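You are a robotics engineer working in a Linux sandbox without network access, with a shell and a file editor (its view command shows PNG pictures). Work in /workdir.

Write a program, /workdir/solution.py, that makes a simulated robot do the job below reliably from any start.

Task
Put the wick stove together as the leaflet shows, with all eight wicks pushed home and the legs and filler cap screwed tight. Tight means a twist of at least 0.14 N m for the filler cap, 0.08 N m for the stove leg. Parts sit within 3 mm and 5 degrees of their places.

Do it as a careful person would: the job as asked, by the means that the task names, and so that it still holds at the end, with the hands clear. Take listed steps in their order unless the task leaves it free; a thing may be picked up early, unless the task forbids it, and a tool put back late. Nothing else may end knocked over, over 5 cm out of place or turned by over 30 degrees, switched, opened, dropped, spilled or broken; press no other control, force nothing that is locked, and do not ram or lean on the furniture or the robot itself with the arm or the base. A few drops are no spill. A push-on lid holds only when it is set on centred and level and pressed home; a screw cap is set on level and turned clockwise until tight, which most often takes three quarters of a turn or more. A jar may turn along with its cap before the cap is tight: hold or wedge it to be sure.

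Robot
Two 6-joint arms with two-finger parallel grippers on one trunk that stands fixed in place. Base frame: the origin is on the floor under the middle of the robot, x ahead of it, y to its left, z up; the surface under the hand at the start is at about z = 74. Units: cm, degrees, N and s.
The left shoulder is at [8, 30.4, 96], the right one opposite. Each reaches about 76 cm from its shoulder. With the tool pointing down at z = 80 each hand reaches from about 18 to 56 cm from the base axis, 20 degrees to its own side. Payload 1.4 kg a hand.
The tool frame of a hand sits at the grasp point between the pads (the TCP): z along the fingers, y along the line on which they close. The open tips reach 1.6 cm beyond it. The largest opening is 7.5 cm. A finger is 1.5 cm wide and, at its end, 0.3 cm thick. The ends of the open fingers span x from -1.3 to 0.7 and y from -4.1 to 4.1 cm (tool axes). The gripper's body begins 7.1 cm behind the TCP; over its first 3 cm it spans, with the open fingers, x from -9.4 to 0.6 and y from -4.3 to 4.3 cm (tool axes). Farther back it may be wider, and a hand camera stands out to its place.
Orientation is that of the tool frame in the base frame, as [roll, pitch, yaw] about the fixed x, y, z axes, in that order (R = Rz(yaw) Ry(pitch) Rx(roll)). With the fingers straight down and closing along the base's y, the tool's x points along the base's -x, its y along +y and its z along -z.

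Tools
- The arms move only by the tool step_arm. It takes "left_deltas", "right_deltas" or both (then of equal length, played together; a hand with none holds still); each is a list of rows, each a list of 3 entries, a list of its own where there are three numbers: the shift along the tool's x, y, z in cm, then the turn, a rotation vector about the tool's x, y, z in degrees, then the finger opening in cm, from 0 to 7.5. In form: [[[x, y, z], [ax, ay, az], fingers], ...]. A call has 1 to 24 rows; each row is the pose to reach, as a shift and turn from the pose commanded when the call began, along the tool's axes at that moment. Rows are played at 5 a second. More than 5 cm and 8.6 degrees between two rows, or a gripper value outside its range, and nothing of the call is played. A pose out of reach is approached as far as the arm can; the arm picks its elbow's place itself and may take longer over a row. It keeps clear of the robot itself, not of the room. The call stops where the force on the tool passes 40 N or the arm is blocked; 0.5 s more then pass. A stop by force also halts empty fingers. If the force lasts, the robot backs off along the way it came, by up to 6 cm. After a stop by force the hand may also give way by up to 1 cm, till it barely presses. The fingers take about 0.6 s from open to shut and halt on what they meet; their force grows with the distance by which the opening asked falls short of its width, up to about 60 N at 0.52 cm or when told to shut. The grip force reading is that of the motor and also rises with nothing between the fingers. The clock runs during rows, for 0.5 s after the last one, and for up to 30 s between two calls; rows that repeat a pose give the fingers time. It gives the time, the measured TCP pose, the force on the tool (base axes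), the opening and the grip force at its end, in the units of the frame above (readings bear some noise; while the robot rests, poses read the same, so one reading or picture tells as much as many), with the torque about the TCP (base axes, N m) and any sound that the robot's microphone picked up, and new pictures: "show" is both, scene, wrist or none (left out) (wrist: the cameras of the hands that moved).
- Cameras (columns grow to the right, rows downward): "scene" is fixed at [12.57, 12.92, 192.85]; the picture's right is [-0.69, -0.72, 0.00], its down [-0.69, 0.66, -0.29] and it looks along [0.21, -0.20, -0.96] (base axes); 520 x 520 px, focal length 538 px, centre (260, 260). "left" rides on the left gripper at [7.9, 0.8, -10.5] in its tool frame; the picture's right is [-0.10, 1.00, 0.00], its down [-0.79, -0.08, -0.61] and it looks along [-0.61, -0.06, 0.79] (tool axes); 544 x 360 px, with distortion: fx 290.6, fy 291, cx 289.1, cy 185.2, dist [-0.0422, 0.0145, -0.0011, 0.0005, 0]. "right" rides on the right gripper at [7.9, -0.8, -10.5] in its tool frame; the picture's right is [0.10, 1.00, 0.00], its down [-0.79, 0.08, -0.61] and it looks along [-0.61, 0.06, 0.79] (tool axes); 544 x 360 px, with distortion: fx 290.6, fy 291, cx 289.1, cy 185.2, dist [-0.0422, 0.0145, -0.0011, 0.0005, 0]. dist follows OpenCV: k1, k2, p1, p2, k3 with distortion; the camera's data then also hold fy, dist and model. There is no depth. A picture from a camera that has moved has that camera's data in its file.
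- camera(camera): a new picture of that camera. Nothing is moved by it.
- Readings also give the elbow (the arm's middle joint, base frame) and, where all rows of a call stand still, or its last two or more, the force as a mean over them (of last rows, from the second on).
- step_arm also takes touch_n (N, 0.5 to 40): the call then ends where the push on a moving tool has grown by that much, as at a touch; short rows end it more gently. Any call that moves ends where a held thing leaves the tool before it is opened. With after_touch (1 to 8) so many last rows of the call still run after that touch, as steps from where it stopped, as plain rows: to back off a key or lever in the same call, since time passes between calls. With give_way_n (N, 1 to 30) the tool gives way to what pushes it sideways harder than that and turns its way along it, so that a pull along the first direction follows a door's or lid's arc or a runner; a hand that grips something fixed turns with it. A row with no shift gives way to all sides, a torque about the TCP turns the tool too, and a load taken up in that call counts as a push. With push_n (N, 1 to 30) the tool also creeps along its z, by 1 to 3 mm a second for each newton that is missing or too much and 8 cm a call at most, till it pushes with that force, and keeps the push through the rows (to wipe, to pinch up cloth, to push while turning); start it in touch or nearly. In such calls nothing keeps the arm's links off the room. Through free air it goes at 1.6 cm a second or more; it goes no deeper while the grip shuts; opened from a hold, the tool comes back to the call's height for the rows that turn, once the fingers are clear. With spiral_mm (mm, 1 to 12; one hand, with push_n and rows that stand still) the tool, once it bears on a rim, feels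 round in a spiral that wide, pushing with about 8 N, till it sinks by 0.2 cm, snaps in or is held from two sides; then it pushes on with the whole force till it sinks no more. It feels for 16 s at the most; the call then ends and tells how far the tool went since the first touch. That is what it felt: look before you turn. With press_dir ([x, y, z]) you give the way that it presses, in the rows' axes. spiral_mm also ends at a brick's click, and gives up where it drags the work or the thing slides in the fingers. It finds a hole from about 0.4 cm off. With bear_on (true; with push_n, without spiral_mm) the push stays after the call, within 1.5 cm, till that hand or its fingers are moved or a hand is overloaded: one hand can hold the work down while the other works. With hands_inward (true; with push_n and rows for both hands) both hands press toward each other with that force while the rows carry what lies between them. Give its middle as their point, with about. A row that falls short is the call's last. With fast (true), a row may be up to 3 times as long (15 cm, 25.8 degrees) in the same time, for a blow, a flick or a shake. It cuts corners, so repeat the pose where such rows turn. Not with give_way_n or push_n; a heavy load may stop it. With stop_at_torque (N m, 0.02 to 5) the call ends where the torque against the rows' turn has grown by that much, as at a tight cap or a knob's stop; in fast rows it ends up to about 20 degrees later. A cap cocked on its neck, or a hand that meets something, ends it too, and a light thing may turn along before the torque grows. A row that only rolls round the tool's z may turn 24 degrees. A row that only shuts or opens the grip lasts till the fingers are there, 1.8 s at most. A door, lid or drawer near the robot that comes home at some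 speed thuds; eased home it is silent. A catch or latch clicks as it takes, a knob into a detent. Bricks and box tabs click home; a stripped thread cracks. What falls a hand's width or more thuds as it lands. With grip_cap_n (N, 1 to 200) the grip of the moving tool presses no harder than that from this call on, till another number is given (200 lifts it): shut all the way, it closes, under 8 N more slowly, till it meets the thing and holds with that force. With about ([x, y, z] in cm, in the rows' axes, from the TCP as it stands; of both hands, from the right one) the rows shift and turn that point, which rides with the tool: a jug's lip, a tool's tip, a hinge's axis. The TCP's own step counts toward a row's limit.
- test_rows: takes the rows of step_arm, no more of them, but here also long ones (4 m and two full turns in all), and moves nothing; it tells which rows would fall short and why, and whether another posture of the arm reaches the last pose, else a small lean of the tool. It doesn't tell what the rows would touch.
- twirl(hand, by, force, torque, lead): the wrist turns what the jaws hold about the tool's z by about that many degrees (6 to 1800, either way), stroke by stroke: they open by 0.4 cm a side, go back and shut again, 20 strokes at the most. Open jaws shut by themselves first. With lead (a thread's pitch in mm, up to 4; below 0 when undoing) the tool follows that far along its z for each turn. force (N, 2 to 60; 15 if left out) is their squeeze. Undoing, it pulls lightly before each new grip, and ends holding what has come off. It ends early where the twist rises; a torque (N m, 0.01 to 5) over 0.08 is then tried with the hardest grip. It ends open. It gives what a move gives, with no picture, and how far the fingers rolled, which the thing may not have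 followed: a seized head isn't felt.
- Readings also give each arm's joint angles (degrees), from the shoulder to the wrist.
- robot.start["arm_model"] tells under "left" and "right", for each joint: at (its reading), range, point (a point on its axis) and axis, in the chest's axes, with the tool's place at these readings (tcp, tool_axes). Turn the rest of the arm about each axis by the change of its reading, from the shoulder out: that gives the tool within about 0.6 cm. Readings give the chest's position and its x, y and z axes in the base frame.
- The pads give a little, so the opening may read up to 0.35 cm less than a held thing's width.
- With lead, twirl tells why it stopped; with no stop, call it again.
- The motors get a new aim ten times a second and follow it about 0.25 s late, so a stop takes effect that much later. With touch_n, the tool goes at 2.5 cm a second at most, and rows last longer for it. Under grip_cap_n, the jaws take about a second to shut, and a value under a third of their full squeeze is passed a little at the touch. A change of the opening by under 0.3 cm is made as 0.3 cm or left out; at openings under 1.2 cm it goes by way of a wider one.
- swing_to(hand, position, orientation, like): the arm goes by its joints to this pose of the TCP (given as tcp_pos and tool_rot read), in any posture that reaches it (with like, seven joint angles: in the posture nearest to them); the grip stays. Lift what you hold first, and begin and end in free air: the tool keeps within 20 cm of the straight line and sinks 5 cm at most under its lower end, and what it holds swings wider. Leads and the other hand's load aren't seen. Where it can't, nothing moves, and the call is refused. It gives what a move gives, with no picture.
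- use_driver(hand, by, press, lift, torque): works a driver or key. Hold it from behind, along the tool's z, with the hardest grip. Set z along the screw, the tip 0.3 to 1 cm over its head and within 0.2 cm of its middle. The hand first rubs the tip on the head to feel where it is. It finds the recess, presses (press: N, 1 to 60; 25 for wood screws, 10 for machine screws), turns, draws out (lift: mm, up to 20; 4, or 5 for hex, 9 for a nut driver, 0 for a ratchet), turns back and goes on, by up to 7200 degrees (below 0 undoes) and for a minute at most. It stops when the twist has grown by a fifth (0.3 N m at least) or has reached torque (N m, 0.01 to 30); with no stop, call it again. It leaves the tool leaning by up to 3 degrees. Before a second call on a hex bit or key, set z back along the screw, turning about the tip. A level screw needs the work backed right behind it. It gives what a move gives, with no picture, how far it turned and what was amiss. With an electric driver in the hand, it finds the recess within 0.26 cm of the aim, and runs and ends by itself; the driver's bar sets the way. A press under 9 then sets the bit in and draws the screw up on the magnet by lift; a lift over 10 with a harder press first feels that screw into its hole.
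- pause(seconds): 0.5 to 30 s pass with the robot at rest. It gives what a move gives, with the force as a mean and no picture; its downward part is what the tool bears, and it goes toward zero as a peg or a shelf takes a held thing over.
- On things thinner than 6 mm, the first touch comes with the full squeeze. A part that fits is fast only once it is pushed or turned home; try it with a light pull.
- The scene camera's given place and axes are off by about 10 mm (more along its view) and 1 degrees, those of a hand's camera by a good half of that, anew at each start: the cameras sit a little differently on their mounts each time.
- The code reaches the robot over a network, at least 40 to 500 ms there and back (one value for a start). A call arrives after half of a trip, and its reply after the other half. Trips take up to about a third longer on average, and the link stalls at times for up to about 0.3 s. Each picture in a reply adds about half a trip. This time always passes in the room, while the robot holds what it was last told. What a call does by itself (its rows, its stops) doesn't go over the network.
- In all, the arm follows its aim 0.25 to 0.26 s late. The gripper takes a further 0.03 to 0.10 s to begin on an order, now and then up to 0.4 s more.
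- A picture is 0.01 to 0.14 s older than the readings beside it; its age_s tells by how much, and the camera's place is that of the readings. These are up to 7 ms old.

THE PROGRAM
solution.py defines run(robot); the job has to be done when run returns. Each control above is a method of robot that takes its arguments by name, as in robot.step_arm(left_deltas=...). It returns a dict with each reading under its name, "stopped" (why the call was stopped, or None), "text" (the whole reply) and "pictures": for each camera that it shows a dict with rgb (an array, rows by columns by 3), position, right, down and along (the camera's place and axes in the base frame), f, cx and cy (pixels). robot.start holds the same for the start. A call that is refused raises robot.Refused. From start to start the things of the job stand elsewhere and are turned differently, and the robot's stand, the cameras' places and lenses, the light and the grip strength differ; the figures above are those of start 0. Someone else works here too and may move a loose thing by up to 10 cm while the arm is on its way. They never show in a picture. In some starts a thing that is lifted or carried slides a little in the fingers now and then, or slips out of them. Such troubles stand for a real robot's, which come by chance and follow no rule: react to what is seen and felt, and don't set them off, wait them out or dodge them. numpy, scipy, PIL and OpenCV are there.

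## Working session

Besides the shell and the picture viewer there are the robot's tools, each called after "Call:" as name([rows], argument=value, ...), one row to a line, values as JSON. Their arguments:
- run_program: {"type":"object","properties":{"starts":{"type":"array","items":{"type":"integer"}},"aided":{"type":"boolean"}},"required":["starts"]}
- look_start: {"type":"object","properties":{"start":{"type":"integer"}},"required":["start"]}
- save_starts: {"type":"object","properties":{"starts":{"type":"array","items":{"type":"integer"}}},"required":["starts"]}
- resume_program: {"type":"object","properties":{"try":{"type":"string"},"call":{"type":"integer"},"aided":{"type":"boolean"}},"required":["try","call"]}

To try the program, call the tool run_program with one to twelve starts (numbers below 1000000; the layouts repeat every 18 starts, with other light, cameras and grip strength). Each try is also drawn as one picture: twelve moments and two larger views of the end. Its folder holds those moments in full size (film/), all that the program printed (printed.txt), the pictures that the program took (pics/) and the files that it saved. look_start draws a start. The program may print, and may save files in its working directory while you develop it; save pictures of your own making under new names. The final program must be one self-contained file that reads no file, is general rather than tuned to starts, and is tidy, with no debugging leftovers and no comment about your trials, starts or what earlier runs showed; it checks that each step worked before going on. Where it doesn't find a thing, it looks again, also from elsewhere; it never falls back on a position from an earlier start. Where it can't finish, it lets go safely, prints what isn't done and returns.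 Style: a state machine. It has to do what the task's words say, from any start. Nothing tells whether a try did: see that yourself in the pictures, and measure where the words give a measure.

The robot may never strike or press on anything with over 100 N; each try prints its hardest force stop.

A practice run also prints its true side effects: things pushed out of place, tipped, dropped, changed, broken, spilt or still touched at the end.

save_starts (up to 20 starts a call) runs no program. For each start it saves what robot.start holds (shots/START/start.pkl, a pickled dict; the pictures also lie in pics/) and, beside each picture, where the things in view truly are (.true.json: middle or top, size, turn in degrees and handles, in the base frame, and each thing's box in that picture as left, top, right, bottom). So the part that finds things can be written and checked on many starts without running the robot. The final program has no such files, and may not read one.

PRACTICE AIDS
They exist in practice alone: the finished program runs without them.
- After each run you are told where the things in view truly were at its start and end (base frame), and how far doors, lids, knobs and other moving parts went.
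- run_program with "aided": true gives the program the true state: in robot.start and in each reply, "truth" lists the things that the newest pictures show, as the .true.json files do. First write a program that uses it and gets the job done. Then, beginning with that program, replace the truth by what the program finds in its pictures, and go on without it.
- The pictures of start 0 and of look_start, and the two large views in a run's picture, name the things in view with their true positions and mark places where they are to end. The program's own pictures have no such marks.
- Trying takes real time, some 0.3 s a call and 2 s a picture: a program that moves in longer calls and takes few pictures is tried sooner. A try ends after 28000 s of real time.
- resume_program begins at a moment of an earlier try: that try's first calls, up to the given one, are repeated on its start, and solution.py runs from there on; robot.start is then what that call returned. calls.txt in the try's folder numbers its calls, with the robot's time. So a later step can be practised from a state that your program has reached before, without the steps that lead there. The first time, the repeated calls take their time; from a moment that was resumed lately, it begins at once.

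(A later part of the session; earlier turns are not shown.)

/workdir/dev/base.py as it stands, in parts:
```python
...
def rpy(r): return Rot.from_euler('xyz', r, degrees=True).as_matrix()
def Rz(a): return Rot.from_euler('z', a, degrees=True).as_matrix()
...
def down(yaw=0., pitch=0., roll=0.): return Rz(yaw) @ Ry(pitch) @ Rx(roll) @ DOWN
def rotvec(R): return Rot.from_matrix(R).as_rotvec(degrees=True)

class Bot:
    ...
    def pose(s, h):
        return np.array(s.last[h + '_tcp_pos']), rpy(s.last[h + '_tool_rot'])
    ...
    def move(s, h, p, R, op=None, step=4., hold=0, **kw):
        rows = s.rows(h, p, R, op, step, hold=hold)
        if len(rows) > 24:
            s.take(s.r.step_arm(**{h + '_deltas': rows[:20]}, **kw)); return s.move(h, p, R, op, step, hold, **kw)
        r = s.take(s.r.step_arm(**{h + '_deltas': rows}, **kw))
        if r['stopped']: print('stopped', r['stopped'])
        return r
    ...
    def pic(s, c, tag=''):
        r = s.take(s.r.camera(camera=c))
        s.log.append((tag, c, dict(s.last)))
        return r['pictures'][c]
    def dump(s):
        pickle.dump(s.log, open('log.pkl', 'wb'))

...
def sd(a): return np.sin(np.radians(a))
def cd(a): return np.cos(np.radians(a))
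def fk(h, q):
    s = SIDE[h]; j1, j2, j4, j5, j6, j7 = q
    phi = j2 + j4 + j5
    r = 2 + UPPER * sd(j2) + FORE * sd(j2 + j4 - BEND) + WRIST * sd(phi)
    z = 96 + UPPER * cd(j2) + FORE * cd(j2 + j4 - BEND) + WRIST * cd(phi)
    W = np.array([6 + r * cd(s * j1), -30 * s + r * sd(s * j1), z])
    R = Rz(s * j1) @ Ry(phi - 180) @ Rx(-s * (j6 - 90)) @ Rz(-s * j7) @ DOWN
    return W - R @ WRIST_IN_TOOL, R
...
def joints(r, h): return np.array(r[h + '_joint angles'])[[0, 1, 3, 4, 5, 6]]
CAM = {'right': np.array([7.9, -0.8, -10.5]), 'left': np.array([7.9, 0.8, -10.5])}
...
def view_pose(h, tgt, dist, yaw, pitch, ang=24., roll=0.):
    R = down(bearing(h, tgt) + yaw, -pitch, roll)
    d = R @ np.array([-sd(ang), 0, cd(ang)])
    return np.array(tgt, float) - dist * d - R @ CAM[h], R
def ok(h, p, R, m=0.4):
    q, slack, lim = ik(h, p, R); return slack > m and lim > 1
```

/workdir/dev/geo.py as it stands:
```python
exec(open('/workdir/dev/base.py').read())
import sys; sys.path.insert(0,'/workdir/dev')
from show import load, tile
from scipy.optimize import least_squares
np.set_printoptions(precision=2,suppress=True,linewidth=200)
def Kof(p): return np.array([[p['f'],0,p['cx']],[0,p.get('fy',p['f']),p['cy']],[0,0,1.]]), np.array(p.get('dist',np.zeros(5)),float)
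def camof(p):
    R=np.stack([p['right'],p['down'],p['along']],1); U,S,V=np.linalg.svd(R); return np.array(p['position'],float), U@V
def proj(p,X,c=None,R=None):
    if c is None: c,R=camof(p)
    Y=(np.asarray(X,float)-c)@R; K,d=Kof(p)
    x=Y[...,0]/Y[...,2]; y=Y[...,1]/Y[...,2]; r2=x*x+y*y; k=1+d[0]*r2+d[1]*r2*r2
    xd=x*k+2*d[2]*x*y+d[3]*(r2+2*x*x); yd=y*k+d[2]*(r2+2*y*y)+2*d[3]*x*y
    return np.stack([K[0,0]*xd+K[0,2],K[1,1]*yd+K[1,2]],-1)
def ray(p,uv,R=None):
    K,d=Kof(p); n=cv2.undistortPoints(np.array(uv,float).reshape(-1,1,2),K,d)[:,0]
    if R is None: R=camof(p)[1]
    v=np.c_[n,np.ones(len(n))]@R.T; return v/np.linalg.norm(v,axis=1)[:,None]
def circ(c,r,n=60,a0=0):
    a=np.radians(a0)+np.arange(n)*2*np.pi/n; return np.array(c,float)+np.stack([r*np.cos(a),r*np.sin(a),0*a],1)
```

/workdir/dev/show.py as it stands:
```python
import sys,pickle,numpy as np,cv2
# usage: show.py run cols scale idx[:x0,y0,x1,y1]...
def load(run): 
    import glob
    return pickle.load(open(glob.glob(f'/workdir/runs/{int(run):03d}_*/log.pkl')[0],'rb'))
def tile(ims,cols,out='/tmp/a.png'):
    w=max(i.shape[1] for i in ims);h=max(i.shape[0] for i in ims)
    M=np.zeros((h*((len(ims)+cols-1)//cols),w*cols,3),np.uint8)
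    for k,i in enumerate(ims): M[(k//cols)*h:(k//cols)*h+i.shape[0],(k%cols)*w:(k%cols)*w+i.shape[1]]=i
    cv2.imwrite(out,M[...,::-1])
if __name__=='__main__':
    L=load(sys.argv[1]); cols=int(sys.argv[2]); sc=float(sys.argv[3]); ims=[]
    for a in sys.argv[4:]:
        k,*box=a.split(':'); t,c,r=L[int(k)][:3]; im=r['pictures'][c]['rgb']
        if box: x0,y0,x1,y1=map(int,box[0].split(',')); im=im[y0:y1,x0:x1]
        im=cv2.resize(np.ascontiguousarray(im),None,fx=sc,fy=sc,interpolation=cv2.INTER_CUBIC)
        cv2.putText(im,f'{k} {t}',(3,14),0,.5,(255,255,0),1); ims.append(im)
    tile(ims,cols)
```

View /tmp/a.png

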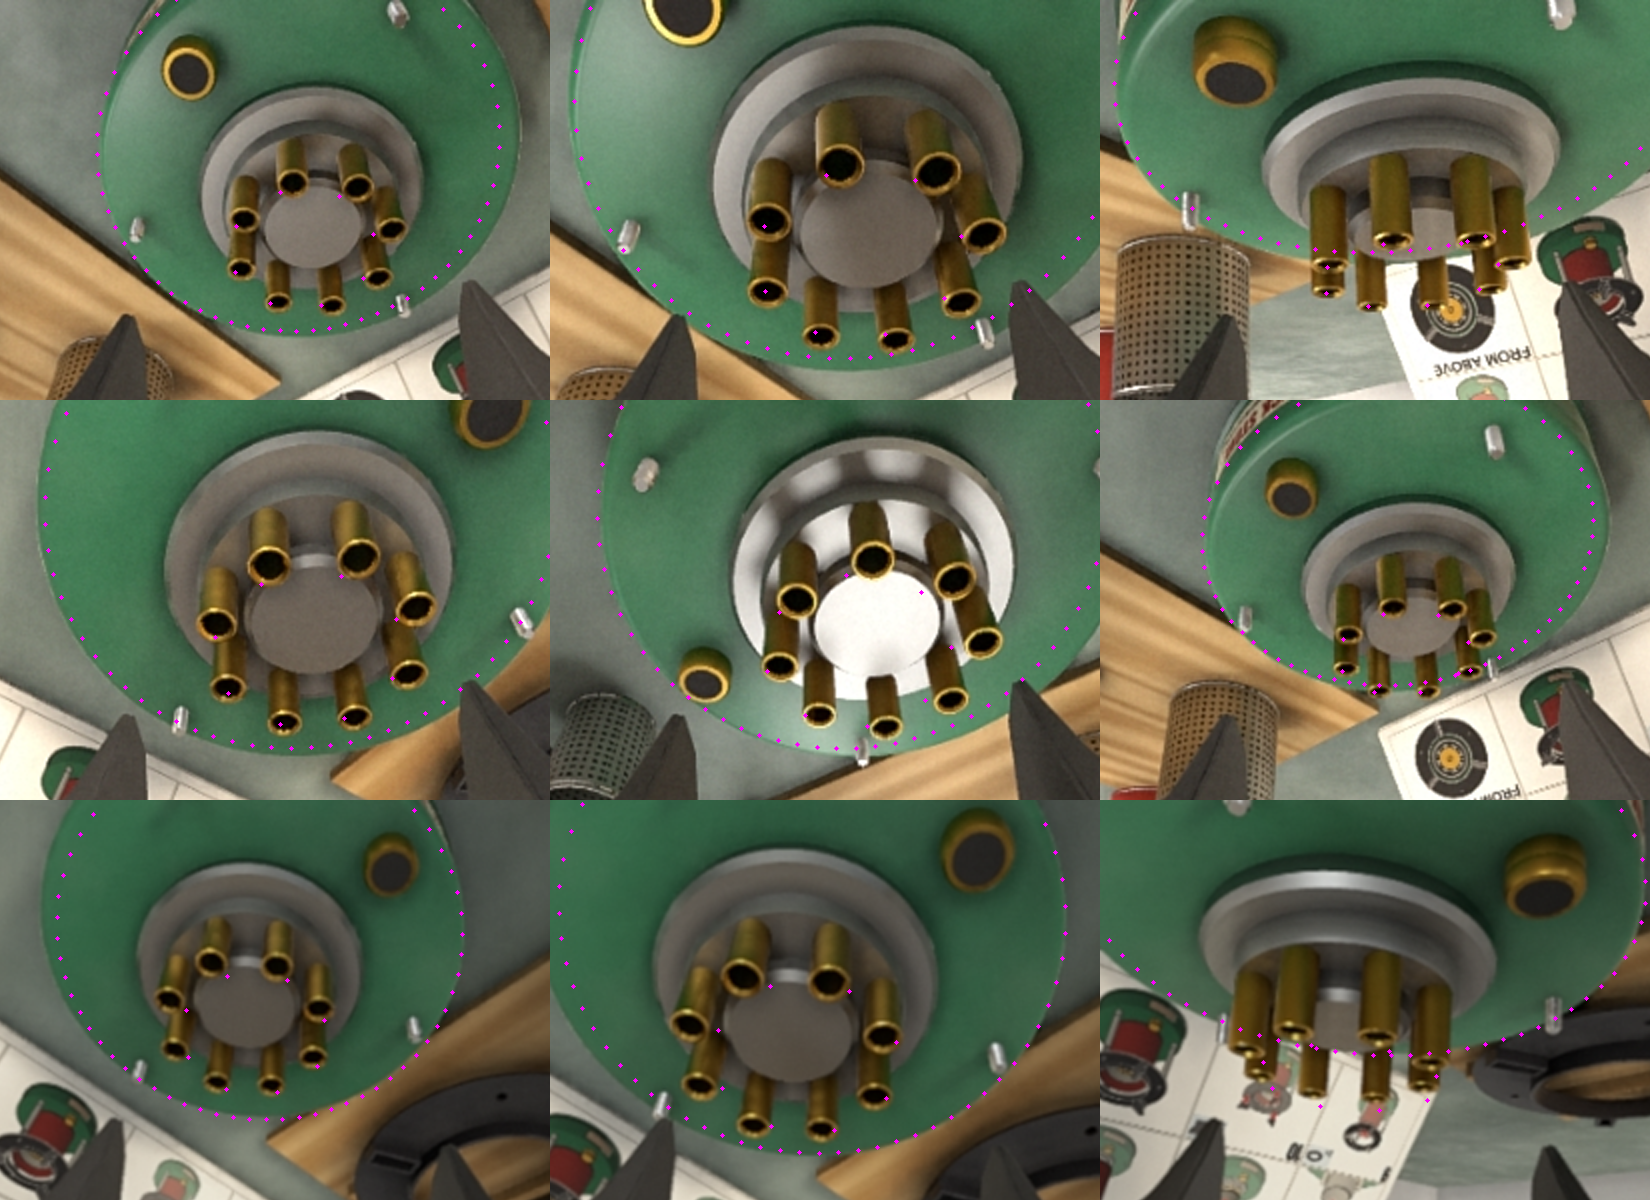

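```bash
cd /workdir; cat > dev/fit0.py <<'E'
exec(open('/workdir/dev/geo.py').read())
from scipy.ndimage import map_coordinates
GREEN,GREY,BRASS,DARK,NONE=1,2,3,4,0
def cast(solids,o,d):
    # solids: (cx,cy,r0,z0,r1,z1,mat); returns nearest t and material
    S=np.array(solids,float); cx,cy,r0,z0,r1,z1,m=[S[:,i][None] for i in range(7)]
    ox,oy,oz=o[0]-cx,o[1]-cy,o[2]; dx,dy,dz=d[:,0:1],d[:,1:2],d[:,2:3]
    k=(r1-r0)/(z1-z0); ro=r0+k*(oz-z0)
    a=dx*dx+dy*dy-(k*dz)**2; b=ox*dx+oy*dy-ro*k*dz; c=ox*ox+oy*oy-ro*ro
    D=b*b-a*c; s=np.sqrt(np.maximum(D,0)); best=np.full(D.shape,np.inf)
    for t in ((-b-s)/a,(-b+s)/a):
        z=oz+t*dz; best=np.where((D>0)&(z>=z0)&(z<=z1)&(t>0)&(t<best),t,best)
    for zc,rc in ((z0,r0),(z1,r1)):
        t=(zc-oz)/dz; best=np.where(((ox+t*dx)**2+(oy+t*dy)**2<=rc*rc)&(t>0)&(t<best),t,best)
    i=best.argmin(1); t=best[np.arange(len(d)),i]
    return t,np.where(np.isfinite(t),S[i,6],0).astype(int)
def samples(solids,step=.25):
    out=[]
    for i,(cx,cy,r0,z0,r1,z1,m) in enumerate(solids):
        for e,r in ((0,r0),(1,r1)):
            n=int(np.clip(6.28*r/step,14,90)); out+=[(i,0,e,a) for a in np.arange(n)*6.283/n]
        n=int((z1-z0)/step)
        for sg in (-1,1): out+=[(i,sg,e,0) for e in (np.arange(n)+.5)/max(n,1)]
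    return np.array(out)
def points(solids,sm,o):
    S=np.array(solids,float)[sm[:,0].astype(int)]; cx,cy,r0,z0,r1,z1,m=S.T; sg,e,a=sm[:,1],sm[:,2],sm[:,3]
    k=(r1-r0)/(z1-z0); dd=np.hypot(o[0]-cx,o[1]-cy)
    a=np.where(sg==0,a,np.arctan2(o[1]-cy,o[0]-cx)+sg*np.arccos(np.clip((r0+k*(o[2]-z0))/dd,-1,1)))
    r=r0+(r1-r0)*e; X=np.stack([cx+r*np.cos(a),cy+r*np.sin(a),z0+(z1-z0)*e],1)
    T=np.where((sg==0)[:,None],np.stack([-np.sin(a),np.cos(a),0*a],1),np.stack([k*np.cos(a),k*np.sin(a),1+0*a],1))
    return X,T
COL={GREEN:(50,115,70),GREY:(120,112,108),BRASS:(115,82,15),DARK:(15,13,10),NONE:(120,118,105)}
def chan(a,b):
    s={a,b}
    if s=={BRASS,DARK}: w=np.array([.6,.4,0])*(1 if a==BRASS else -1)
    elif s=={BRASS,GREEN}: w=np.array([1,-.5,-.5])*(1 if a==BRASS else -1)
    elif BRASS in s: w=np.array([.5,.4,-1])*(1 if a==BRASS else -1)
    elif GREEN in s: w=np.array([-1,.9,0])*(1 if a==GREEN else -1)
    else: w=np.zeros(3)
    return w
CH=np.array([[chan(a,b) if a!=b else np.zeros(3) for b in range(5)] for a in range(5)])
def measure(p,solids,c,R,rng,mask=None):
    sm=samples(solids); X,T=points(solids,sm,c); u=proj(p,X,c,R); t=proj(p,X+.01*T,c,R)-u
    n=np.stack([t[:,1],-t[:,0]],1); n/=np.linalg.norm(n,axis=1)[:,None]+1e-9
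    H,W=p['rgb'].shape[:2]; k=(u[:,0]>3)&(u[:,0]<W-4)&(u[:,1]>3)&(u[:,1]<H-4)&(((X-c)@R)[:,2]>3)
    sm,X,u,n=sm[k],X[k],u[k],n[k]
    d=X-c; L=np.linalg.norm(d,axis=1); tt,_=cast(solids,c,d/L[:,None]); k=tt>L-.05
    sm,X,u,n=sm[k],X[k],u[k],n[k]
    m=[cast(solids,c,ray(p,u+s*n,R))[1] for s in (-2,-.1,.1,2)]
    k=(m[0]==m[1])&(m[2]==m[3])&(m[1]!=m[2]); w=CH[m[2],m[1]]; k&=np.abs(w).sum(1)>0
    if mask is not None: k&=~mask[u[:,1].astype(int),u[:,0].astype(int)]
    sm,X,u,n,w=sm[k],X[k],u[k],n[k],w[k]
    s=np.arange(-rng-1,rng+1.01,.5); P=u[:,None]+s[None,:,None]*n[:,None]
    im=cv2.GaussianBlur(p['rgb'].astype(np.float32),(0,0),.7)
    V=cv2.remap(im,P[...,0].astype(np.float32),P[...,1].astype(np.float32),cv2.INTER_LINEAR,borderMode=cv2.BORDER_REPLICATE)
    f=(V*w[:,None]).sum(-1); g=f[:,4:]-f[:,:-4]; ss=s[2:-2]
    i=np.clip((g*np.exp(-.5*(ss/rng)**2)).argmax(1),1,len(ss)-2); j=np.arange(len(i)); a,b,cc=g[j,i-1],g[j,i],g[j,i+1]
    off=ss[i]+.5*np.clip(.5*(a-cc)/np.minimum(a-2*b+cc,-1e-6),-1,1); k=b>8
    return sm[k],(u+off[:,None]*n)[k],n[k]
G0=dict(zb=4.4,zt=4.9,rt=9.5,rn=5.0,r1=5.4,z1a=5.6,z1b=6.1,c1=5.1,z1c=6.4,r2=4.1,z2=7.3,r3=2.4,z3=8.3,Rt=3.35,rtube=.6,rh=.42,zh=0.,Rn=7.4,rneck=1.1,zneck=6.3,rnd=.85,Rs=8.7,rs=.28,zs=6.0)
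def tank(g):
    S=[(0,0,10,0,10,g['zb'],GREEN),(0,0,10,g['zb'],g['rt'],g['zt'],GREEN),(0,0,g['rn'],g['zt'],g['rn'],g['z1a'],GREEN),
       (0,0,g['r1'],g['z1a'],g['r1'],g['z1b'],GREY),(0,0,g['r1'],g['z1b'],g['c1'],g['z1c'],GREY),(0,0,g['r2'],g['z1c'],g['r2'],g['z2'],GREY),(0,0,g['r3'],g['z2'],g['r3'],g['z3'],GREY)]
    for k in range(8):
        x,y=g['Rt']*cd(22.5+45*k),g['Rt']*sd(22.5+45*k)
        S+=[(x,y,g['rtube'],g['z2'],g['rtube'],10,BRASS),(x,y,g['rh'],10,g['rh'],10.01,DARK)]
    S+=[(-g['Rn'],0,g['rneck'],g['zt'],g['rneck'],g['zneck'],BRASS),(-g['Rn'],0,g['rnd'],g['zneck'],g['rnd'],g['zneck']+.01,DARK)]
    for k in range(3): S+=[(g['Rs']*cd(120*k),g['Rs']*sd(120*k),g['rs'],g['zt'],g['rs'],g['zs'],GREY)]
    return S
def upd(c,R,x): return c+x[:3], Rot.from_rotvec(x[3:6],degrees=True).as_matrix()@R
def resid(p,S,c,R,M):
    sm,u,n=M; return ((proj(p,points(S,sm,c)[0],c,R)-u)*n).sum(1)
def fitpose(p,S,c,R,rngs=(12,8,5,3,2),mask=None):
    for rng in rngs:
        M=measure(p,S,c,R,rng,mask)
        x=least_squares(lambda x:resid(p,S,*upd(c,R,x),M),np.zeros(6),loss='cauchy',f_scale=rng/4).x
        c,R=upd(c,R,x)
    return c,R,M
def overlay(p,S,c,R,M,sc=3):
    im=cv2.resize(p['rgb'],None,fx=sc,fy=sc,interpolation=cv2.INTER_CUBIC)
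    X=points(S,samples(S,.15),c)[0]; d=X-c; L=np.linalg.norm(d,axis=1); k=cast(S,c,d/L[:,None])[0]>L-.05
    for u in proj(p,X[k],c,R): cv2.circle(im,tuple(((u+.5)*sc).astype(int)),1,(255,0,255),-1)
    return im
E
cat > /tmp/t.py <<'E'
exec(open('/workdir/dev/fit0.py').read())
L=load(4); ks=list(range(0,11))+list(range(20,27))
Rt=Rz(-2); pt=np.array([42.3,2.2,74]); g=dict(G0)
V=[]
for k in ks:
    t,cn,r=L[k]; p=r['pictures'][cn]; c,R=camof(p); c,R=Rt.T@(c-pt),Rt.T@R
    mask=np.zeros((360,544),bool); mask[135:,370:]=1; mask[152:,:235]=1
    V.append([p,c,R,mask,c.copy(),R.copy()])
for v in V: v[1],v[2],M=fitpose(v[0],tank(g),v[1],v[2],(14,10,6,4),v[3])
free=['zb','zt','r1','z1a','z1b','z2','Rt','rtube','rh','Rn','rneck','zneck','rnd','Rs','rs','zs']
for rng in (5,4,3,2,2):
    Ms=[measure(v[0],tank(g),v[1],v[2],rng,v[3]) for v in V]
    def f(x):
        gg={**g,**{n:g[n]+x[i] for i,n in enumerate(free)}}; S=tank(gg); y=x[len(free):].reshape(-1,6)
        return np.concatenate([resid(v[0],S,*upd(v[1],v[2],y[i]),Ms[i]) for i,v in enumerate(V)]+[x[:len(free)]*2])
    from scipy.sparse import lil_matrix
    n=sum(len(M[0]) for M in Ms); sp=lil_matrix((n+len(free),len(free)+6*len(V)),dtype=int); sp[:,:len(free)]=1; o=0
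    for i,M in enumerate(Ms): sp[o:o+len(M[0]),len(free)+6*i:len(free)+6*i+6]=1; o+=len(M[0])
    s=least_squares(f,np.zeros(len(free)+6*len(V)),loss='cauchy',f_scale=rng/4,jac_sparsity=sp,max_nfev=15,x_scale='jac'); x=s.x
    g.update({n:g[n]+x[i] for i,n in enumerate(free)})
    for i,v in enumerate(V): v[1],v[2]=upd(v[1],v[2],x[len(free):].reshape(-1,6)[i])
    print(rng,np.median(np.abs(s.fun)),{k:round(float(g[k]),2) for k in free})
for k,v in zip(ks,V): print(k,Rt@(v[1]-v[4]),Rt@rotvec(v[2]@v[5].T),joints(L[k][2],L[k][1]))
pickle.dump((g,V),open('/tmp/tankfit.pkl','wb'))
tile([overlay(V[i][0],tank(g),V[i][1],V[i][2],None)[:540,450:1280] for i in (1,3,4,14)],2)
E
time python3 /tmp/t.py
```

```text
5 0.5970126996690678 {'zb': 4.61, 'zt': 5.04, 'r1': 5.38, 'z1a': 6.03, 'z1b': 5.72, 'z2': 7.35, 'Rt': 3.33, 'rtube': 0.58, 'rh': 0.43, 'Rn': 7.8, 'rneck': 1.0, 'zneck': 6.41, 'rnd': 0.75, 'Rs': 8.67, 'rs': 0.29, 'zs': 6.41}
4 0.5093339971968749 {'zb': 4.81, 'zt': 5.32, 'r1': 5.35, 'z1a': 5.79, 'z1b': 6.02, 'z2': 7.37, 'Rt': 3.32, 'rtube': 0.58, 'rh': 0.43, 'Rn': 7.9, 'rneck': 1.03, 'zneck': 6.54, 'rnd': 0.78, 'Rs': 8.64, 'rs': 0.31, 'zs': 6.64}
3 0.489906674163952 {'zb': 4.84, 'zt': 5.38, 'r1': 5.35, 'z1a': 6.09, 'z1b': 5.83, 'z2': 7.41, 'Rt': 3.32, 'rtube': 0.57, 'rh': 0.43, 'Rn': 7.88, 'rneck': 1.03, 'zneck': 6.6, 'rnd': 0.78, 'Rs': 8.62, 'rs': 0.3, 'zs': 6.79}
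2 0.4294969288821585 {'zb': 4.85, 'zt': 5.39, 'r1': 5.35, 'z1a': 5.85, 'z1b': 6.06, 'z2': 7.42, 'Rt': 3.32, 'rtube': 0.57, 'rh': 0.43, 'Rn': 7.88, 'rneck': 1.02, 'zneck': 6.61, 'rnd': 0.78, 'Rs': 8.62, 'rs': 0.3, 'zs': 6.83}
2 0.4428666746747337 {'zb': 4.87, 'zt': 5.44, 'r1': 5.35, 'z1a': 6.07, 'z1b': 5.87, 'z2': 7.43, 'Rt': 3.32, 'rtube': 0.57, 'rh': 0.43, 'Rn': 7.88, 'rneck': 1.03, 'zneck': 6.63, 'rnd': 0.78, 'Rs': 8.61, 'rs': 0.3, 'zs': 6.84}
0 [ 0.51 -1.49 -0.17] [1.3  1.28 1.06] [38.3 28.8 71.6 69.7 90.   1. ]
1 [ 0.48 -1.13 -0.42] [1.36 1.44 1.2 ] [38.6 40.7 67.5 62.  90.3  1. ]
2 [ 0.15 -0.77 -0.42] [0.04 0.36 0.99] [38.8 22.6 99.7 32.8 90.6  1.2]
3 [ 0.12 -0.62 -0.18] [-0.14  0.09  0.47] [ 39.    5.6 127.4   6.9  91.1   1.4]
4 [ 1.18 -0.64 -0.08] [0.57 1.76 1.35] [ 45.7  25.8  90.2  46.4 108.2  45. ]
5 [ 1.55  0.57 -0.37] [-1.37  1.71  1.46] [ 39.   46.1  54.3  78.1 100.   81.6]
6 [ 1.29 -0.62 -0.52] [0.23 1.84 1.32] [37.4 47.1 52.6 76.6 93.4 40.2]
7 [-0.4  -1.16 -0.55] [1.8  0.54 1.31] [ 39.1  44.   57.9  74.   87.  -38.2]
8 [-1.78 -0.5  -0.42] [ 1.14 -1.75  1.54] [ 36.   40.8  63.4  74.3  80.  -81.5]
9 [-0.99 -1.14  0.  ] [ 1.44 -0.49  1.36] [ 30.8  23.8  93.5  45.   71.8 -43.9]
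10 [ 0.5  -1.49  0.37] [1.54 1.4  0.91] [ 38.6   3.  108.   43.7  90.4   1. ]
20 [-0.15  1.32 -0.39] [-0.62 -0.6  -1.07] [42.6 37.1 57.5 74.9 90.3  1. ]
21 [-0.34  1.29 -0.6 ] [-0.9 -0.6 -1.1] [42.4 45.  56.3 68.8 90.3  0.9]
22 [-0.6   0.91 -0.67] [ 0.43 -1.75 -1.55] [42.6 28.6 90.8 35.9 90.1  1.1]
23 [-0.42  0.82 -0.39] [ 1.18 -1.42 -1.38] [ 43.   11.3 120.9   8.   90.9   1. ]
24 [-0.97  1.24 -0.06] [-1.33 -2.7  -1.67] [ 35.4  29.3  85.4  46.9  72.4 -43.1]
25 [ 0.05  1.01 -0.25] [ 0.96  0.39 -1.6 ] [ 49.3  32.3  80.7  49.2 108.   44.7]
26 [-0.07  1.34  0.16] [-0.59 -0.28 -1.18] [ 42.6   9.8 100.4  45.1  90.7   1.1]
real	0m10.946s
user	0m17.290s
sys	0m0.343s
```

View /tmp/a.png

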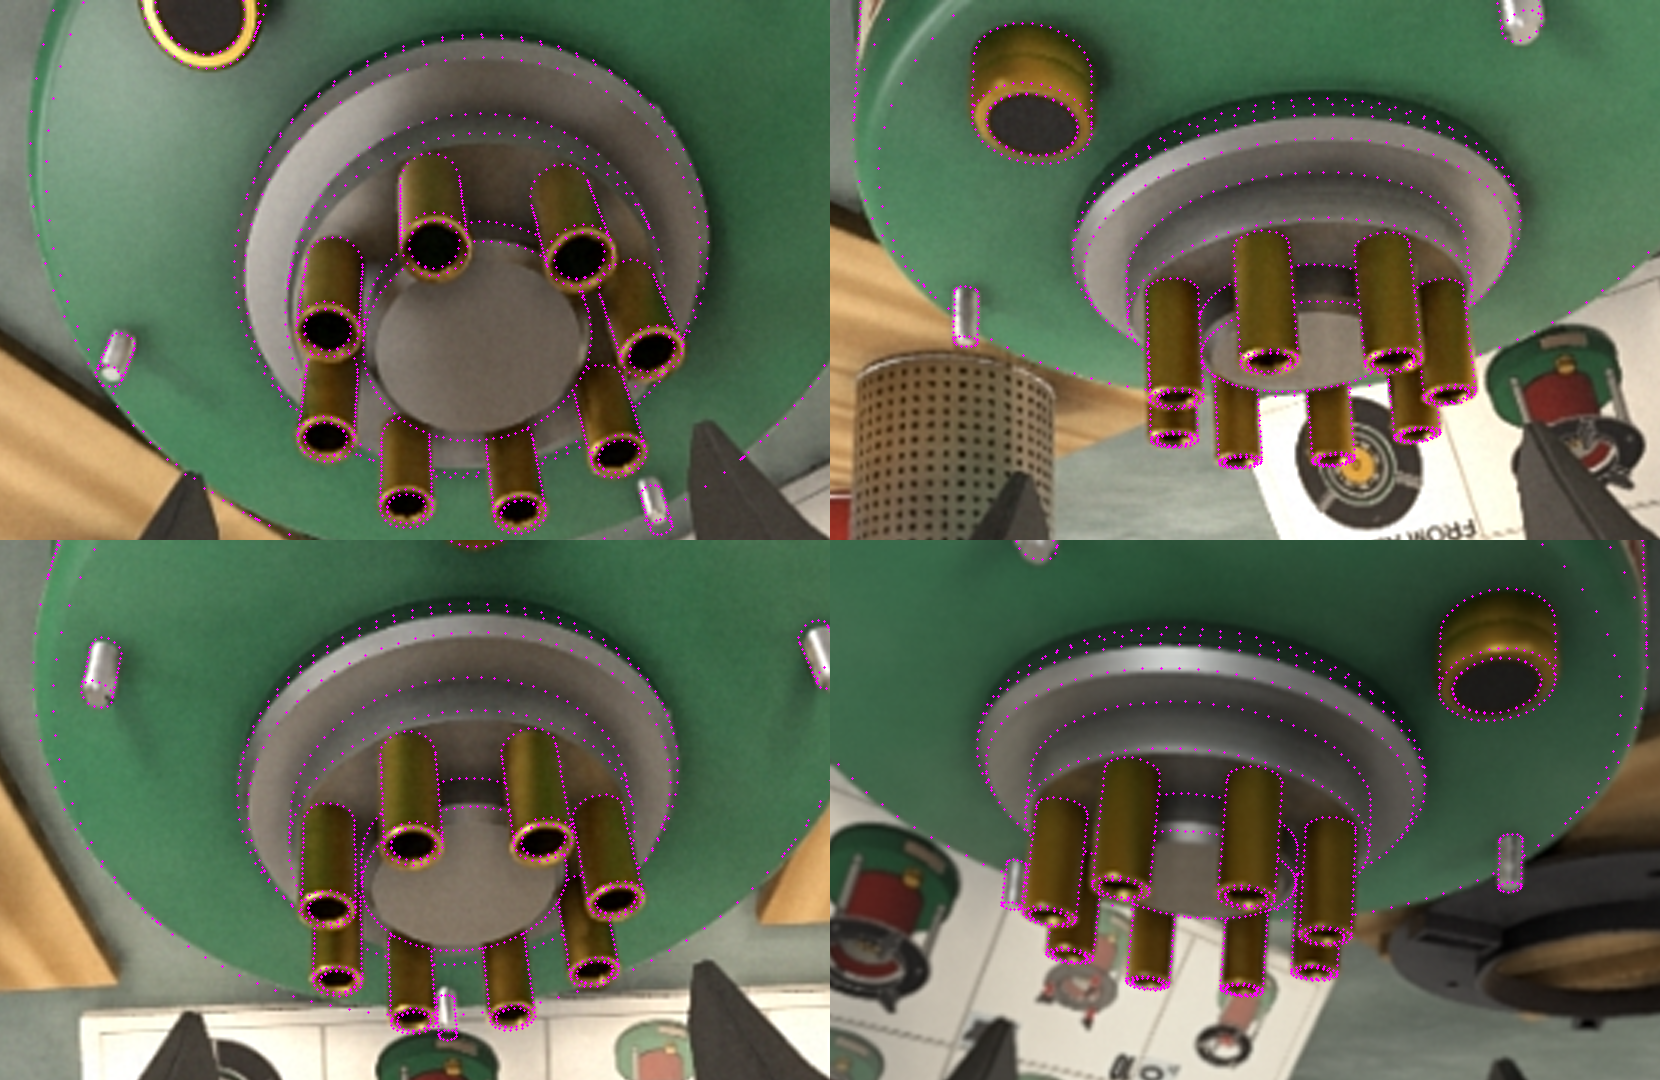

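```bash
cd /workdir; cat > /tmp/t2.py <<'E'
exec(open('/workdir/dev/fit0.py').read())
L=load(4); ks=list(range(0,11))+list(range(20,27)); g,V=pickle.load(open('/tmp/tankfit.pkl','rb'))
Rt=Rz(-2); pt=np.array([42.3,2.2,74])
for h in ('left','right'):
    D=[(joints(L[k][2],h),L[k][2],Rt@v[1]+pt,Rt@v[2],v[0]) for k,v in zip(ks,V) if L[k][1]==h]
    q,r,_,_,p=D[0]; P,Q=np.array(r[h+'_tcp_pos']),rpy(r[h+'_tool_rot']); c,R=camof(p); c0,R0=Q.T@(c-P),Q.T@R
    for name,act in (('mount',range(6,12)),('joints',range(6)),('both',range(12))):
        act=list(act)
        def f(y,pr=False):
            x=np.zeros(12); x[act]=y; out=[]
            for q,r,c,R,p in D:
                P,Q=fk(h,q+x[:6]); P0,Q0=fk(h,q); P=P+r[h+'_tcp_pos']-P0
                cc=P+Q@(c0+x[6:9]); RR=Q@Rot.from_rotvec(x[9:],degrees=True).as_matrix()@R0
                tgt=pt+[0,0,10]; e=R@(RR.T@(tgt-cc))-(tgt-c); w=rotvec(R@RR.T)
                out+=[e/.1,w/.5]
                if pr: print('   ',e,w)
            return np.concatenate(out+[x[:6]/2,x[6:9]/.5,x[9:]/.6])
        s=least_squares(f,np.zeros(len(act))); print(h,name,s.x,'rms',np.sqrt(np.mean(s.fun**2)))
    f(s.x,True)
names=set()
for t,c,r in L:
    for x in r['truth']:
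        if x['name'] not in names: names.add(x['name']); print(t,x)
print([len(r['truth']) for t,c,r in L])
print([x for x in L[17][2]['truth']])
E
python3 /tmp/t2.py; ls -la --time-style=full-iso runs/004_start0/ | head
```

```text
left mount [-0.87 -0.71  0.55 -0.45  1.26 -0.99] rms 1.3788631954461563
left joints [ 0.31  2.05 -1.89  0.58  0.14  1.43] rms 2.70975737392403
left both [-0.37  0.06  0.95 -0.67 -0.42  0.82 -1.08 -0.65  0.2  -0.66  0.99  0.11] rms 1.0324810940579
    [-0.02 -0.2   0.14] [0.32 0.22 0.04]
    [-0.04  0.1  -0.1 ] [0.39 0.44 0.08]
    [-0.    0.14 -0.03] [-0.73 -0.77 -0.06]
    [0.02 0.06 0.11] [-0.76 -1.09 -0.59]
    [ 0.02  0.08 -0.03] [0.44 0.26 0.21]
    [-0.06  0.04 -0.11] [-0.86  0.12  0.36]
    [-0.1   0.   -0.09] [-0.16  0.27  0.27]
    [ 0.    0.14 -0.15] [0.8  0.47 0.3 ]
    [-0.12 -0.01 -0.05] [ 0.58 -1.23  0.37]
    [-0.05 -0.02  0.11] [ 0.56 -0.86  0.28]
    [ 0.05 -0.16  0.26] [ 0.73  0.32 -0.22]
right mount [-0.29  0.96  0.51  1.06 -0.51  0.81] rms 1.864823072813301
right joints [ 1.14  0.65 -0.1  -1.32  1.25  1.9 ] rms 1.3726991839795057
right both [ 0.82  0.18  0.58 -1.92  0.16  1.55 -0.17  0.24 -0.03  1.27  0.53  0.07] rms 1.1918743230900009
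    [-0.09  0.06 -0.04] [-0.23  0.58 -0.01]
    [-0.15 -0.02 -0.26] [-0.49  0.57 -0.03]
    [-0.01 -0.16 -0.04] [ 0.48 -1.03 -0.29]
    [ 0.08 -0.07  0.23] [ 0.79 -1.13 -0.12]
    [-0.05  0.03  0.01] [-1.3  -1.35 -0.35]
    [-0.01 -0.13 -0.11] [ 0.48  0.77 -0.33]
    [0.   0.15 0.26] [-0.57  0.47  0.12]
tank {'name': 'stove tank', 'centre': [42.3, 2.2, 79.0], 'size': [20.0, 20.0, 10.0], 'yaw': -92.0, 'tilt': 0, 'foot_top_z': [74.0, 84.0]}
tank {'name': 'cotton wick', 'centre': [25.5, -13.7, 80.2], 'size': [0.8, 0.8, 10.4], 'yaw': -90.0, 'tilt': 0, 'foot_top_z': [75.0, 85.4]}
tank {'name': 'narrow pierced sleeve', 'centre': [23.5, -0.7, 77.5], 'size': [5.3, 5.3, 7.0], 'yaw': 111.0, 'tilt': 0, 'foot_top_z': [74.0, 81.0]}
tank {'name': 'flame spreader', 'centre': [34.5, -24.0, 76.3], 'size': [5.8, 5.8, 2.6], 'yaw': -90.0, 'tilt': 0, 'foot_top_z': [75.0, 77.6]}
tank {'name': 'wide pierced sleeve', 'centre': [46.6, -20.2, 79.9], 'size': [8.7, 8.7, 9.8], 'yaw': -171.0, 'tilt': 0, 'foot_top_z': [75.0, 84.8]}
tank {'name': 'burner casing', 'centre': [53.5, -41.6, 80.9], 'size': [11.2, 11.2, 12.5], 'yaw': -56.0, 'tilt': 7, 'foot_top_z': [73.9, 87.8]}
tank {'name': 'top ring', 'centre': [43.0, 27.7, 77.0], 'size': [20.8, 20.8, 1.6], 'yaw': -93.0, 'tilt': 0, 'foot_top_z': [76.2, 77.8]}
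tank {'name': 'pan rest', 'centre': [21.0, -20.2, 75.5], 'size': [4.4, 0.9, 3.0], 'yaw': -42.0, 'tilt': 0, 'foot_top_z': [74.0, 77.0]}
[16, 16, 16, 16, 16, 16, 16, 16, 16, 16, 16, 16, 16, 16, 16, 16, 16, 16, 16, 16, 16, 16, 16, 16, 16, 16, 16, 16, 16, 16, 16, 16, 16, 16, 16, 16, 16, 16, 16, 16, 16, 16]
[{'name': 'stove tank', 'centre': [42.3, 2.2, 79.0], 'size': [20.0, 20.0, 10.0], 'yaw': -92.0, 'tilt': 0, 'foot_top_z': [74.0, 84.0]}, {'name': 'cotton wick', 'centre': [25.5, -13.7, 80.2], 'size': [0.8, 0.8, 10.4], 'yaw': -90.0, 'tilt': 0, 'foot_top_z': [75.0, 85.4]}, {'name': 'cotton wick', 'centre': [25.5, -17.2, 80.2], 'size': [0.8, 0.8, 10.4], 'yaw': -90.0, 'tilt': 0, 'foot_top_z': [75.0, 85.4]}, {'name': 'cotton wick', 'centre': [25.5, -20.7, 80.2], 'size': [0.8, 0.8, 10.4], 'yaw': -90.0, 'tilt': 0, 'foot_top_z': [75.0, 85.4]}, {'name': 'cotton wick', 'centre': [25.5, -24.2, 80.2], 'size': [0.8, 0.8, 10.4], 'yaw': -90.0, 'tilt': 0, 'foot_top_z': [75.0, 85.4]}, {'name': 'cotton wick', 'centre': [25.5, -27.7, 80.2], 'size': [0.8, 0.8, 10.4], 'yaw': -90.0, 'tilt': 0, 'foot_top_z': [75.0, 85.4]}, {'name': 'cotton wick', 'centre': [25.5, -31.2, 80.2], 'size': [0.8, 0.8, 10.4], 'yaw': -90.0, 'tilt': 0, 'foot_top_z': [75.0, 85.4]}, {'name': 'cotton wick', 'centre': [25.5, -34.7, 80.2], 'size': [0.8, 0.8, 10.4], 'yaw': -90.0, 'tilt': 0, 'foot_top_z': [75.0, 85.4]}, {'name': 'cotton wick', 'centre': [25.5, -38.2, 80.2], 'size': [0.8, 0.8, 10.4], 'yaw': -90.0, 'tilt': 0, 'foot_top_z': [75.0, 85.4]}, {'name': 'narrow pierced sleeve', 'centre': [23.5, -0.7, 77.5], 'size': [5.3, 5.3, 7.0], 'yaw': 111.0, 'tilt': 0, 'foot_top_z': [74.0, 81.0]}, {'name': 'flame spreader', 'centre': [34.5, -24.0, 76.3], 'size': [5.8, 5.8, 2.6], 'yaw': -90.0, 'tilt': 0, 'foot_top_z': [75.0, 77.6]}, {'name':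 'wide pierced sleeve', 'centre': [46.6, -20.2, 79.9], 'size': [8.7, 8.7, 9.8], 'yaw': -171.0, 'tilt': 0, 'foot_top_z': [75.0, 84.8]}, {'name': 'burner casing', 'centre': [53.5, -41.6, 80.9], 'size': [11.2, 11.2, 12.5], 'yaw': -56.0, 'tilt': 7, 'foot_top_z': [73.9, 87.8]}, {'name': 'top ring', 'centre': [43.0, 27.7, 77.0], 'size': [20.8, 20.8, 1.6], 'yaw': -93.0, 'tilt': 0, 'foot_top_z': [76.2, 77.8]}, {'name': 'pan rest', 'centre': [21.0, -20.2, 75.5], 'size': [4.4, 0.9, 3.0], 'yaw': -42.0, 'tilt': 0, 'foot_top_z': [74.0, 77.0]}, {'name': 'pan rest', 'centre': [21.3, -38.6, 75.5], 'size': [4.4, 0.9, 3.0], 'yaw': -71.0, 'tilt': 0, 'foot_top_z': [74.0, 77.0]}]
total 25536
drwxr-xr-x 4 agent agent     4096 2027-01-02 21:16:17.096951569 +0000 .
drwxr-xr-x 5 agent agent     4096 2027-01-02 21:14:23.868946156 +0000 ..
-rw-r--r-- 1 agent agent     1695 1970-01-01 00:00:00.000000000 +0000 calls.txt
drwxr-xr-x 2 agent agent     4096 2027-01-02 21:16:17.088951568 +0000 film
-rw-r--r-- 1 agent agent  1286049 1970-01-01 00:00:00.000000000 +0000 film.png
-rw-r--r-- 1 agent agent 24829708 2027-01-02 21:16:10.608951259 +0000 log.pkl
drwxr-xr-x 2 agent agent     4096 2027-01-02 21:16:09.624951212 +0000 pics
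-rw-r--r-- 1 agent agent     2819 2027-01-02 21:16:09.632951212 +0000 printed.txt
-rw-r--r-- 1 agent agent     5977 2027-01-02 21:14:23.875817786 +0000 solution.py
```

```bash
cd /workdir
cat > dev/e3.py <<'E'
def run(robot):
    b = Bot(robot)
    def look(h, tag, tgt, dist, yaw, pitch, ang=24., zmin=0, roll=0.):
        p, R = view_pose(h, tgt, dist, yaw, pitch, ang, roll)
        cz = (p + R @ CAM[h])[2]
        if not ok(h, p, R) or min(p[2] - 1.6, cz - 3) < zmin:
            print('skip', h, tag, dist, yaw, pitch, np.round(p, 1), ok(h, p, R)); return
        b.move(h, p, R, hold=2)
        b.pic(h, tag)
        print(len(b.log) - 1, h, tag, dist, yaw, pitch, np.round(p, 1), np.round(b.pose(h)[0] - p, 2))
    # start 3: rest lying at 35.9,-6.9 ; standing 34.9,-42.7 ; tank 48.8,4.1
    b.move('right', [25, -8, 98], down(50, -5))
    for d, yaw, pit in [(22, 0, -15), (18, 0, -10), (18, 0, 15), (18, 40, 15)]:
        look('right', 'lying', [35.9, -6.9, 74.5], d, yaw, pit, zmin=77)
    b.move('right', [30, -5, 96], down(50, -5))
    b.move('right', [30, -43, 96], down(0, -5))
    for d, yaw, pit in [(20, 0, -15), (19, -20, 10), (20, 30, 25), (20, 60, 15), (20, -60, 15)]:
        look('right', 'standing', [34.9, -42.7, 75.5], d, yaw, pit, zmin=78)
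    b.move('right', [30, -43, 96], down(0, -5))
    b.move('right', [32, -5, 97], down(0, -10))
    for op in (7.5, 5, 2.5, 1, 0):
        b.move('right', [32, -5, 97], down(0, -10), op, hold=4); b.pic('right', 'op%s' % op); print(b.last['right_opening'])
    b.move('left', [30, 25, 104], down(-40, -40))
    b.move('left', [32, 8, 99], down(-85, -45), hold=2); b.pic('left', 'fingers'); b.pic('scene', 'fingers')
    b.move('right', [32, -5, 97], down(0, -10), 7.5, hold=4); b.pic('left', 'fingers')
    b.move('right', [32, -5, 97], down(-50, -10), 7.5, hold=2); b.pic('left', 'fingers')
    b.move('right', [32, -5, 97], down(-50, -10), 0, hold=4); b.pic('left', 'fingers')
    b.move('right', [32, -5, 97], down(50, -10), 7.5, hold=4); b.pic('left', 'fingers')
    b.move('left', [30, 18, 103], down(-85, -50), hold=2); b.pic('left', 'fingers')
    b.move('right', [32, -5, 97], down(0, -10), 7.5, hold=4); b.pic('left', 'fingers')
    b.move('right', [30, -35, 100], down(0, -10))
    # drag the tank by its neck
    N = np.array([48.8 - 7.9, 4.1 - .14, 81.3])
    b.move('left', N + [0, 0, 15], down(-30, 0), 5); b.move('left', N + [0, 0, 4], down(-30, 0), 5, hold=1); b.pic('left', 'pre')
    b.move('left', N, down(-30, 0), 5, step=1, hold=1); b.pic('left', 'at')
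    b.move('left', N, down(-30, 0), 0, hold=3); print(b.last['text']); b.pic('left', 'shut')
    for k in range(4):
        b.move('left', N + [-2.5 * (k + 1), 0, 0], down(-30, 0), 0, step=.5); print(b.last['left_tcp_pos'], b.last['left_force'], b.last['left_moment'], b.last['truth'][0] if 'truth' in b.last else '')
    b.pic('left', 'dragged'); print(b.last['truth'][0])
    C = N + [-10 + 7.9, 0, 0]
    for a in (-10, -20, -30, -40):
        b.move('left', C + Rz(a) @ [-7.9, 0, 0], down(-30 + a, 0), 0, step=.5); print(b.last['left_tcp_pos'], b.last['left_force'], b.last['left_moment'])
    b.pic('left', 'turned'); print(b.last['truth'][0])
    p, R = b.pose('left'); b.move('left', p, R, 5, hold=3); b.move('left', p + [0, 0, 12], R, 5)
    b.dump()
E
cat dev/base.py dev/e3.py > solution.py
```

```text
(no output)
```

Call:
run_program(starts=[3], aided=true)

```text
start 3: the program ran to its end; ended at 79 s after 69 calls; force stops 4, the hardest at 62 N; side effects: none; picture: runs/005_start3/film.png
truly, at the start (base frame, cm): stove tank middle [48.8, 4.1, 79.0], turned -89.0 degrees; cotton wick middle [35.5, -13.8, 80.2], turned -90.0 degrees; cotton wick middle [35.5, -17.3, 80.2], turned -90.0 degrees; cotton wick middle [35.5, -20.8, 80.2], turned -90.0 degrees; cotton wick middle [35.5, -24.3, 80.2], turned -90.0 degrees; cotton wick middle [35.5, -27.8, 80.2], turned -90.0 degrees; cotton wick middle [35.5, -31.3, 80.2], turned -90.0 degrees; cotton wick middle [35.5, -34.8, 80.2], turned -90.0 degrees; cotton wick middle [35.5, -38.3, 80.2], turned -90.0 degrees; narrow pierced sleeve middle [44.1, -11.7, 78.5], turned -105.0 degrees; flame spreader middle [44.5, -24.0, 76.3], turned -90.0 degrees; wide pierced sleeve middle [58.0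, -17.5, 79.9], turned -90.0 degrees; burner casing middle [56.7, -39.1, 81.2], turned -40.0 degrees; top ring middle [52.6, 29.7, 77.0], turned -92.0 degrees; pan rest middle [34.9, -42.7, 75.5], turned 148.0 degrees; pan rest middle [35.9, -6.9, 74.4], turned -129.0 degrees
truly, at the end (base frame, cm): stove tank middle [39.9, 7.1, 79.0], turned -101.0 degrees; cotton wick middle [35.5, -13.7, 80.2], turned -90.0 degrees; cotton wick middle [35.5, -17.2, 80.2], turned -90.0 degrees; cotton wick middle [35.5, -20.7, 80.2], turned -90.0 degrees; cotton wick middle [35.5, -24.2, 80.2], turned -90.0 degrees; cotton wick middle [35.4, -27.7, 80.2], turned -90.0 degrees; cotton wick middle [35.4, -31.2, 80.2], turned -90.0 degrees; cotton wick middle [35.4, -34.7, 80.2], turned -90.0 degrees; cotton wick middle [35.5, -38.2, 80.2], turned -82.0 degrees; narrow pierced sleeve middle [44.1, -11.6, 78.5], turned -105.0 degrees; flame spreader middle [44.5, -23.9, 76.3], turned -90.0 degrees; wide pierced sleeve middle [58.0, -17.5, 79.9], turned -90.0 degrees; burner casing middle [56.6, -39.1, 81.2], turned -40.0 degrees; top ring middle [52.6, 29.7, 77.0], turned -92.0 degrees; pan rest middle [34.9, -42.7, 75.5], turned 148.0 degrees; pan rest middle [35.6, -7.2, 74.4], turned -115.0 degrees
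e stop); the commanded pose is now the measured one
7 right standing 20 60 15 [ 32.6 -43.4  82.9] [2.89 1.64 3.4 ]
stopped stopped in row 5 (right hand): the force on the tool passed its limit at 49 N (the readings are from after the stop); the commanded pose is now the measured one
8 right standing 20 -60 15 [ 35.5 -40.4  82.9] [-1.29 -1.09  3.65]
7.49
5.0
2.48
1.01
0.0
clock: 61.6
left_tcp_pos: [40.82, 4.26, 81.22]
left_tool_rot: [179.7, -0.9, 150.6]
left_force: [-12.4, 5.9, 8.2]
left_mean force: [-12.39, 7.24, 8.33]
left_moment: [-0.9, -1.71, 0.12]
left_opening: 2.16
left_grip_force: 55.8
left_joint angles: [35.9, 54.7, 0.0, 62.9, 63.2, 90.2, 6.5]
left_elbow: [25.1, 16.19, 111.19]
right_tcp_pos: [30.01, -35.13, 100.12]
right_tool_rot: [-179.8, 10.0, 179.7]
right_force: [-2.7, 0.0, -1.6]
right_mean force: [-2.56, 0.59, -1.88]
right_moment: [-0.03, -0.06, 0.0]
right_opening: 7.49
right_grip_force: 0.1
right_joint angles: [-11.3, -5.3, 0.0, 103.9, 71.6, 88.3, -10.8]
right_elbow: [5.62, -29.91, 122.29]
left joints allow a turn about the tool's z of: [120.0, -110.0]
chest position: [-0.04, 0.02, 95.99]
chest axes: [[1.0, 0.0, 0.0003], [0.0, 1.0, -0.0001], [-0.0003, 0.0001, 1.0]]
stops so far: 4, the hardest at 62 N
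[40.16, 3.9, 81.16] [9.6, 3.5, 10.8] [-0.8, 0.6, 0.18] {'name': 'stove tank', 'centre': [48.7, 4.2, 79.0], 'size': [20.0, 20.0, 10.0], 'yaw': -88.0, 'tilt': 0, 'foot_top_z': [74.0, 84.0]}
[38.32, 3.71, 81.2] [10.8, 7.2, 10.0] [-0.62, 0.16, 0.44] {'name': 'stove tank', 'centre': [47.1, 5.1, 79.1], 'size': [20.0, 20.0, 10.0], 'yaw': -80.0, 'tilt': 0, 'foot_top_z': [74.0, 84.2]}
[34.42, 3.13, 81.31] [10.7, 1.5, 12.4] [-0.27, -0.35, 0.04] {'name': 'stove tank', 'centre': [43.2, 4.7, 79.0], 'size': [20.0, 20.0, 10.0], 'yaw': -77.0, 'tilt': 0, 'foot_top_z': [74.0, 84.0]}
[29.9, 3.46, 81.41] [6.8, -1.5, -4.4] [-0.28, -1.1, -0.05] {'name': 'stove tank', 'centre': [38.7, 4.7, 79.0], 'size': [20.0, 20.0, 10.0], 'yaw': -78.0, 'tilt': 0, 'foot_top_z': [74.0, 84.0]}
{'name': 'stove tank', 'centre': [38.7, 4.7, 79.0], 'size': [20.0, 20.0, 10.0], 'yaw': -78.0, 'tilt': 0, 'foot_top_z': [74.0, 84.0]}
[29.82, 5.5, 81.47] [-0.3, 5.1, -4.0] [-0.31, -0.42, 0.42]
[30.51, 7.08, 81.49] [9.2, -2.9, -7.9] [-0.3, 0.21, 0.65]
[31.01, 8.17, 81.42] [1.4, -0.4, -6.6] [-0.01, -0.04, 0.24]
[31.56, 9.28, 81.34] [1.9, -2.5, -7.2] [-0.08, 0.21, 0.37]
{'name': 'stove tank', 'centre': [39.6, 6.9, 79.0], 'size': [20.0, 20.0, 10.0], 'yaw': -101.0, 'tilt': 0, 'foot_top_z': [74.0, 84.0]}
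```

```bash
cd /workdir; head -16 runs/005_start3/printed.txt | cut -c1-220; python3 dev/show.py 5 3 2.2 0:170,0,420,170 1:170,0,420,170 2:170,0,420,170 3:170,0,420,170 4:170,0,420,170 5:170,0,420,170 6:170,0,420,170 7:170,0,420,170 8:170,0,420,170; cp /tmp/a.png /tmp/b.png;  python3 dev/show.py 5 3 1 9 11 13 14 16 17 18 19 20 21 23 24
```

```text
0 right lying 22 0 -15 [36.6 -5.4 84. ] [0.21 0.24 0.17]
1 right lying 18 0 -10 [36.7 -5.3 80.3] [-0.05 -0.15 -0.24]
2 right lying 18 0 15 [34.6 -6.9 80.4] [-0.06  0.04  0.1 ]
3 right lying 18 40 15 [34.9 -7.7 80.4] [-0.06 -0.02  0.02]
4 right standing 20 0 -15 [ 36.9 -42.7  83.1] [-2.57  1.01  2.74]
stopped stopped in row 2 (right hand): the force on the tool passed its limit at 52 N (the readings are from after the stop); the commanded pose is now the measured one
5 right standing 19 -20 10 [ 34.7 -41.4  82.3] [-0.86 -0.19  4.08]
stopped stopped in row 5 (right hand): the force on the tool passed its limit at 62 N (the readings are from after the stop); the commanded pose is now the measured one
6 right standing 20 30 25 [ 31.3 -42.3  82.4] [2.98 0.53 3.85]
stopped stopped in row 5 (right hand): the force on the tool passed its limit at 47 N (the readings are from after the stop); the commanded pose is now the measured one
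7 right standing 20 60 15 [ 32.6 -43.4  82.9] [2.89 1.64 3.4 ]
stopped stopped in row 5 (right hand): the force on the tool passed its limit at 49 N (the readings are from after the stop); the commanded pose is now the measured one
8 right standing 20 -60 15 [ 35.5 -40.4  82.9] [-1.29 -1.09  3.65]
7.49
5.0
2.48
```

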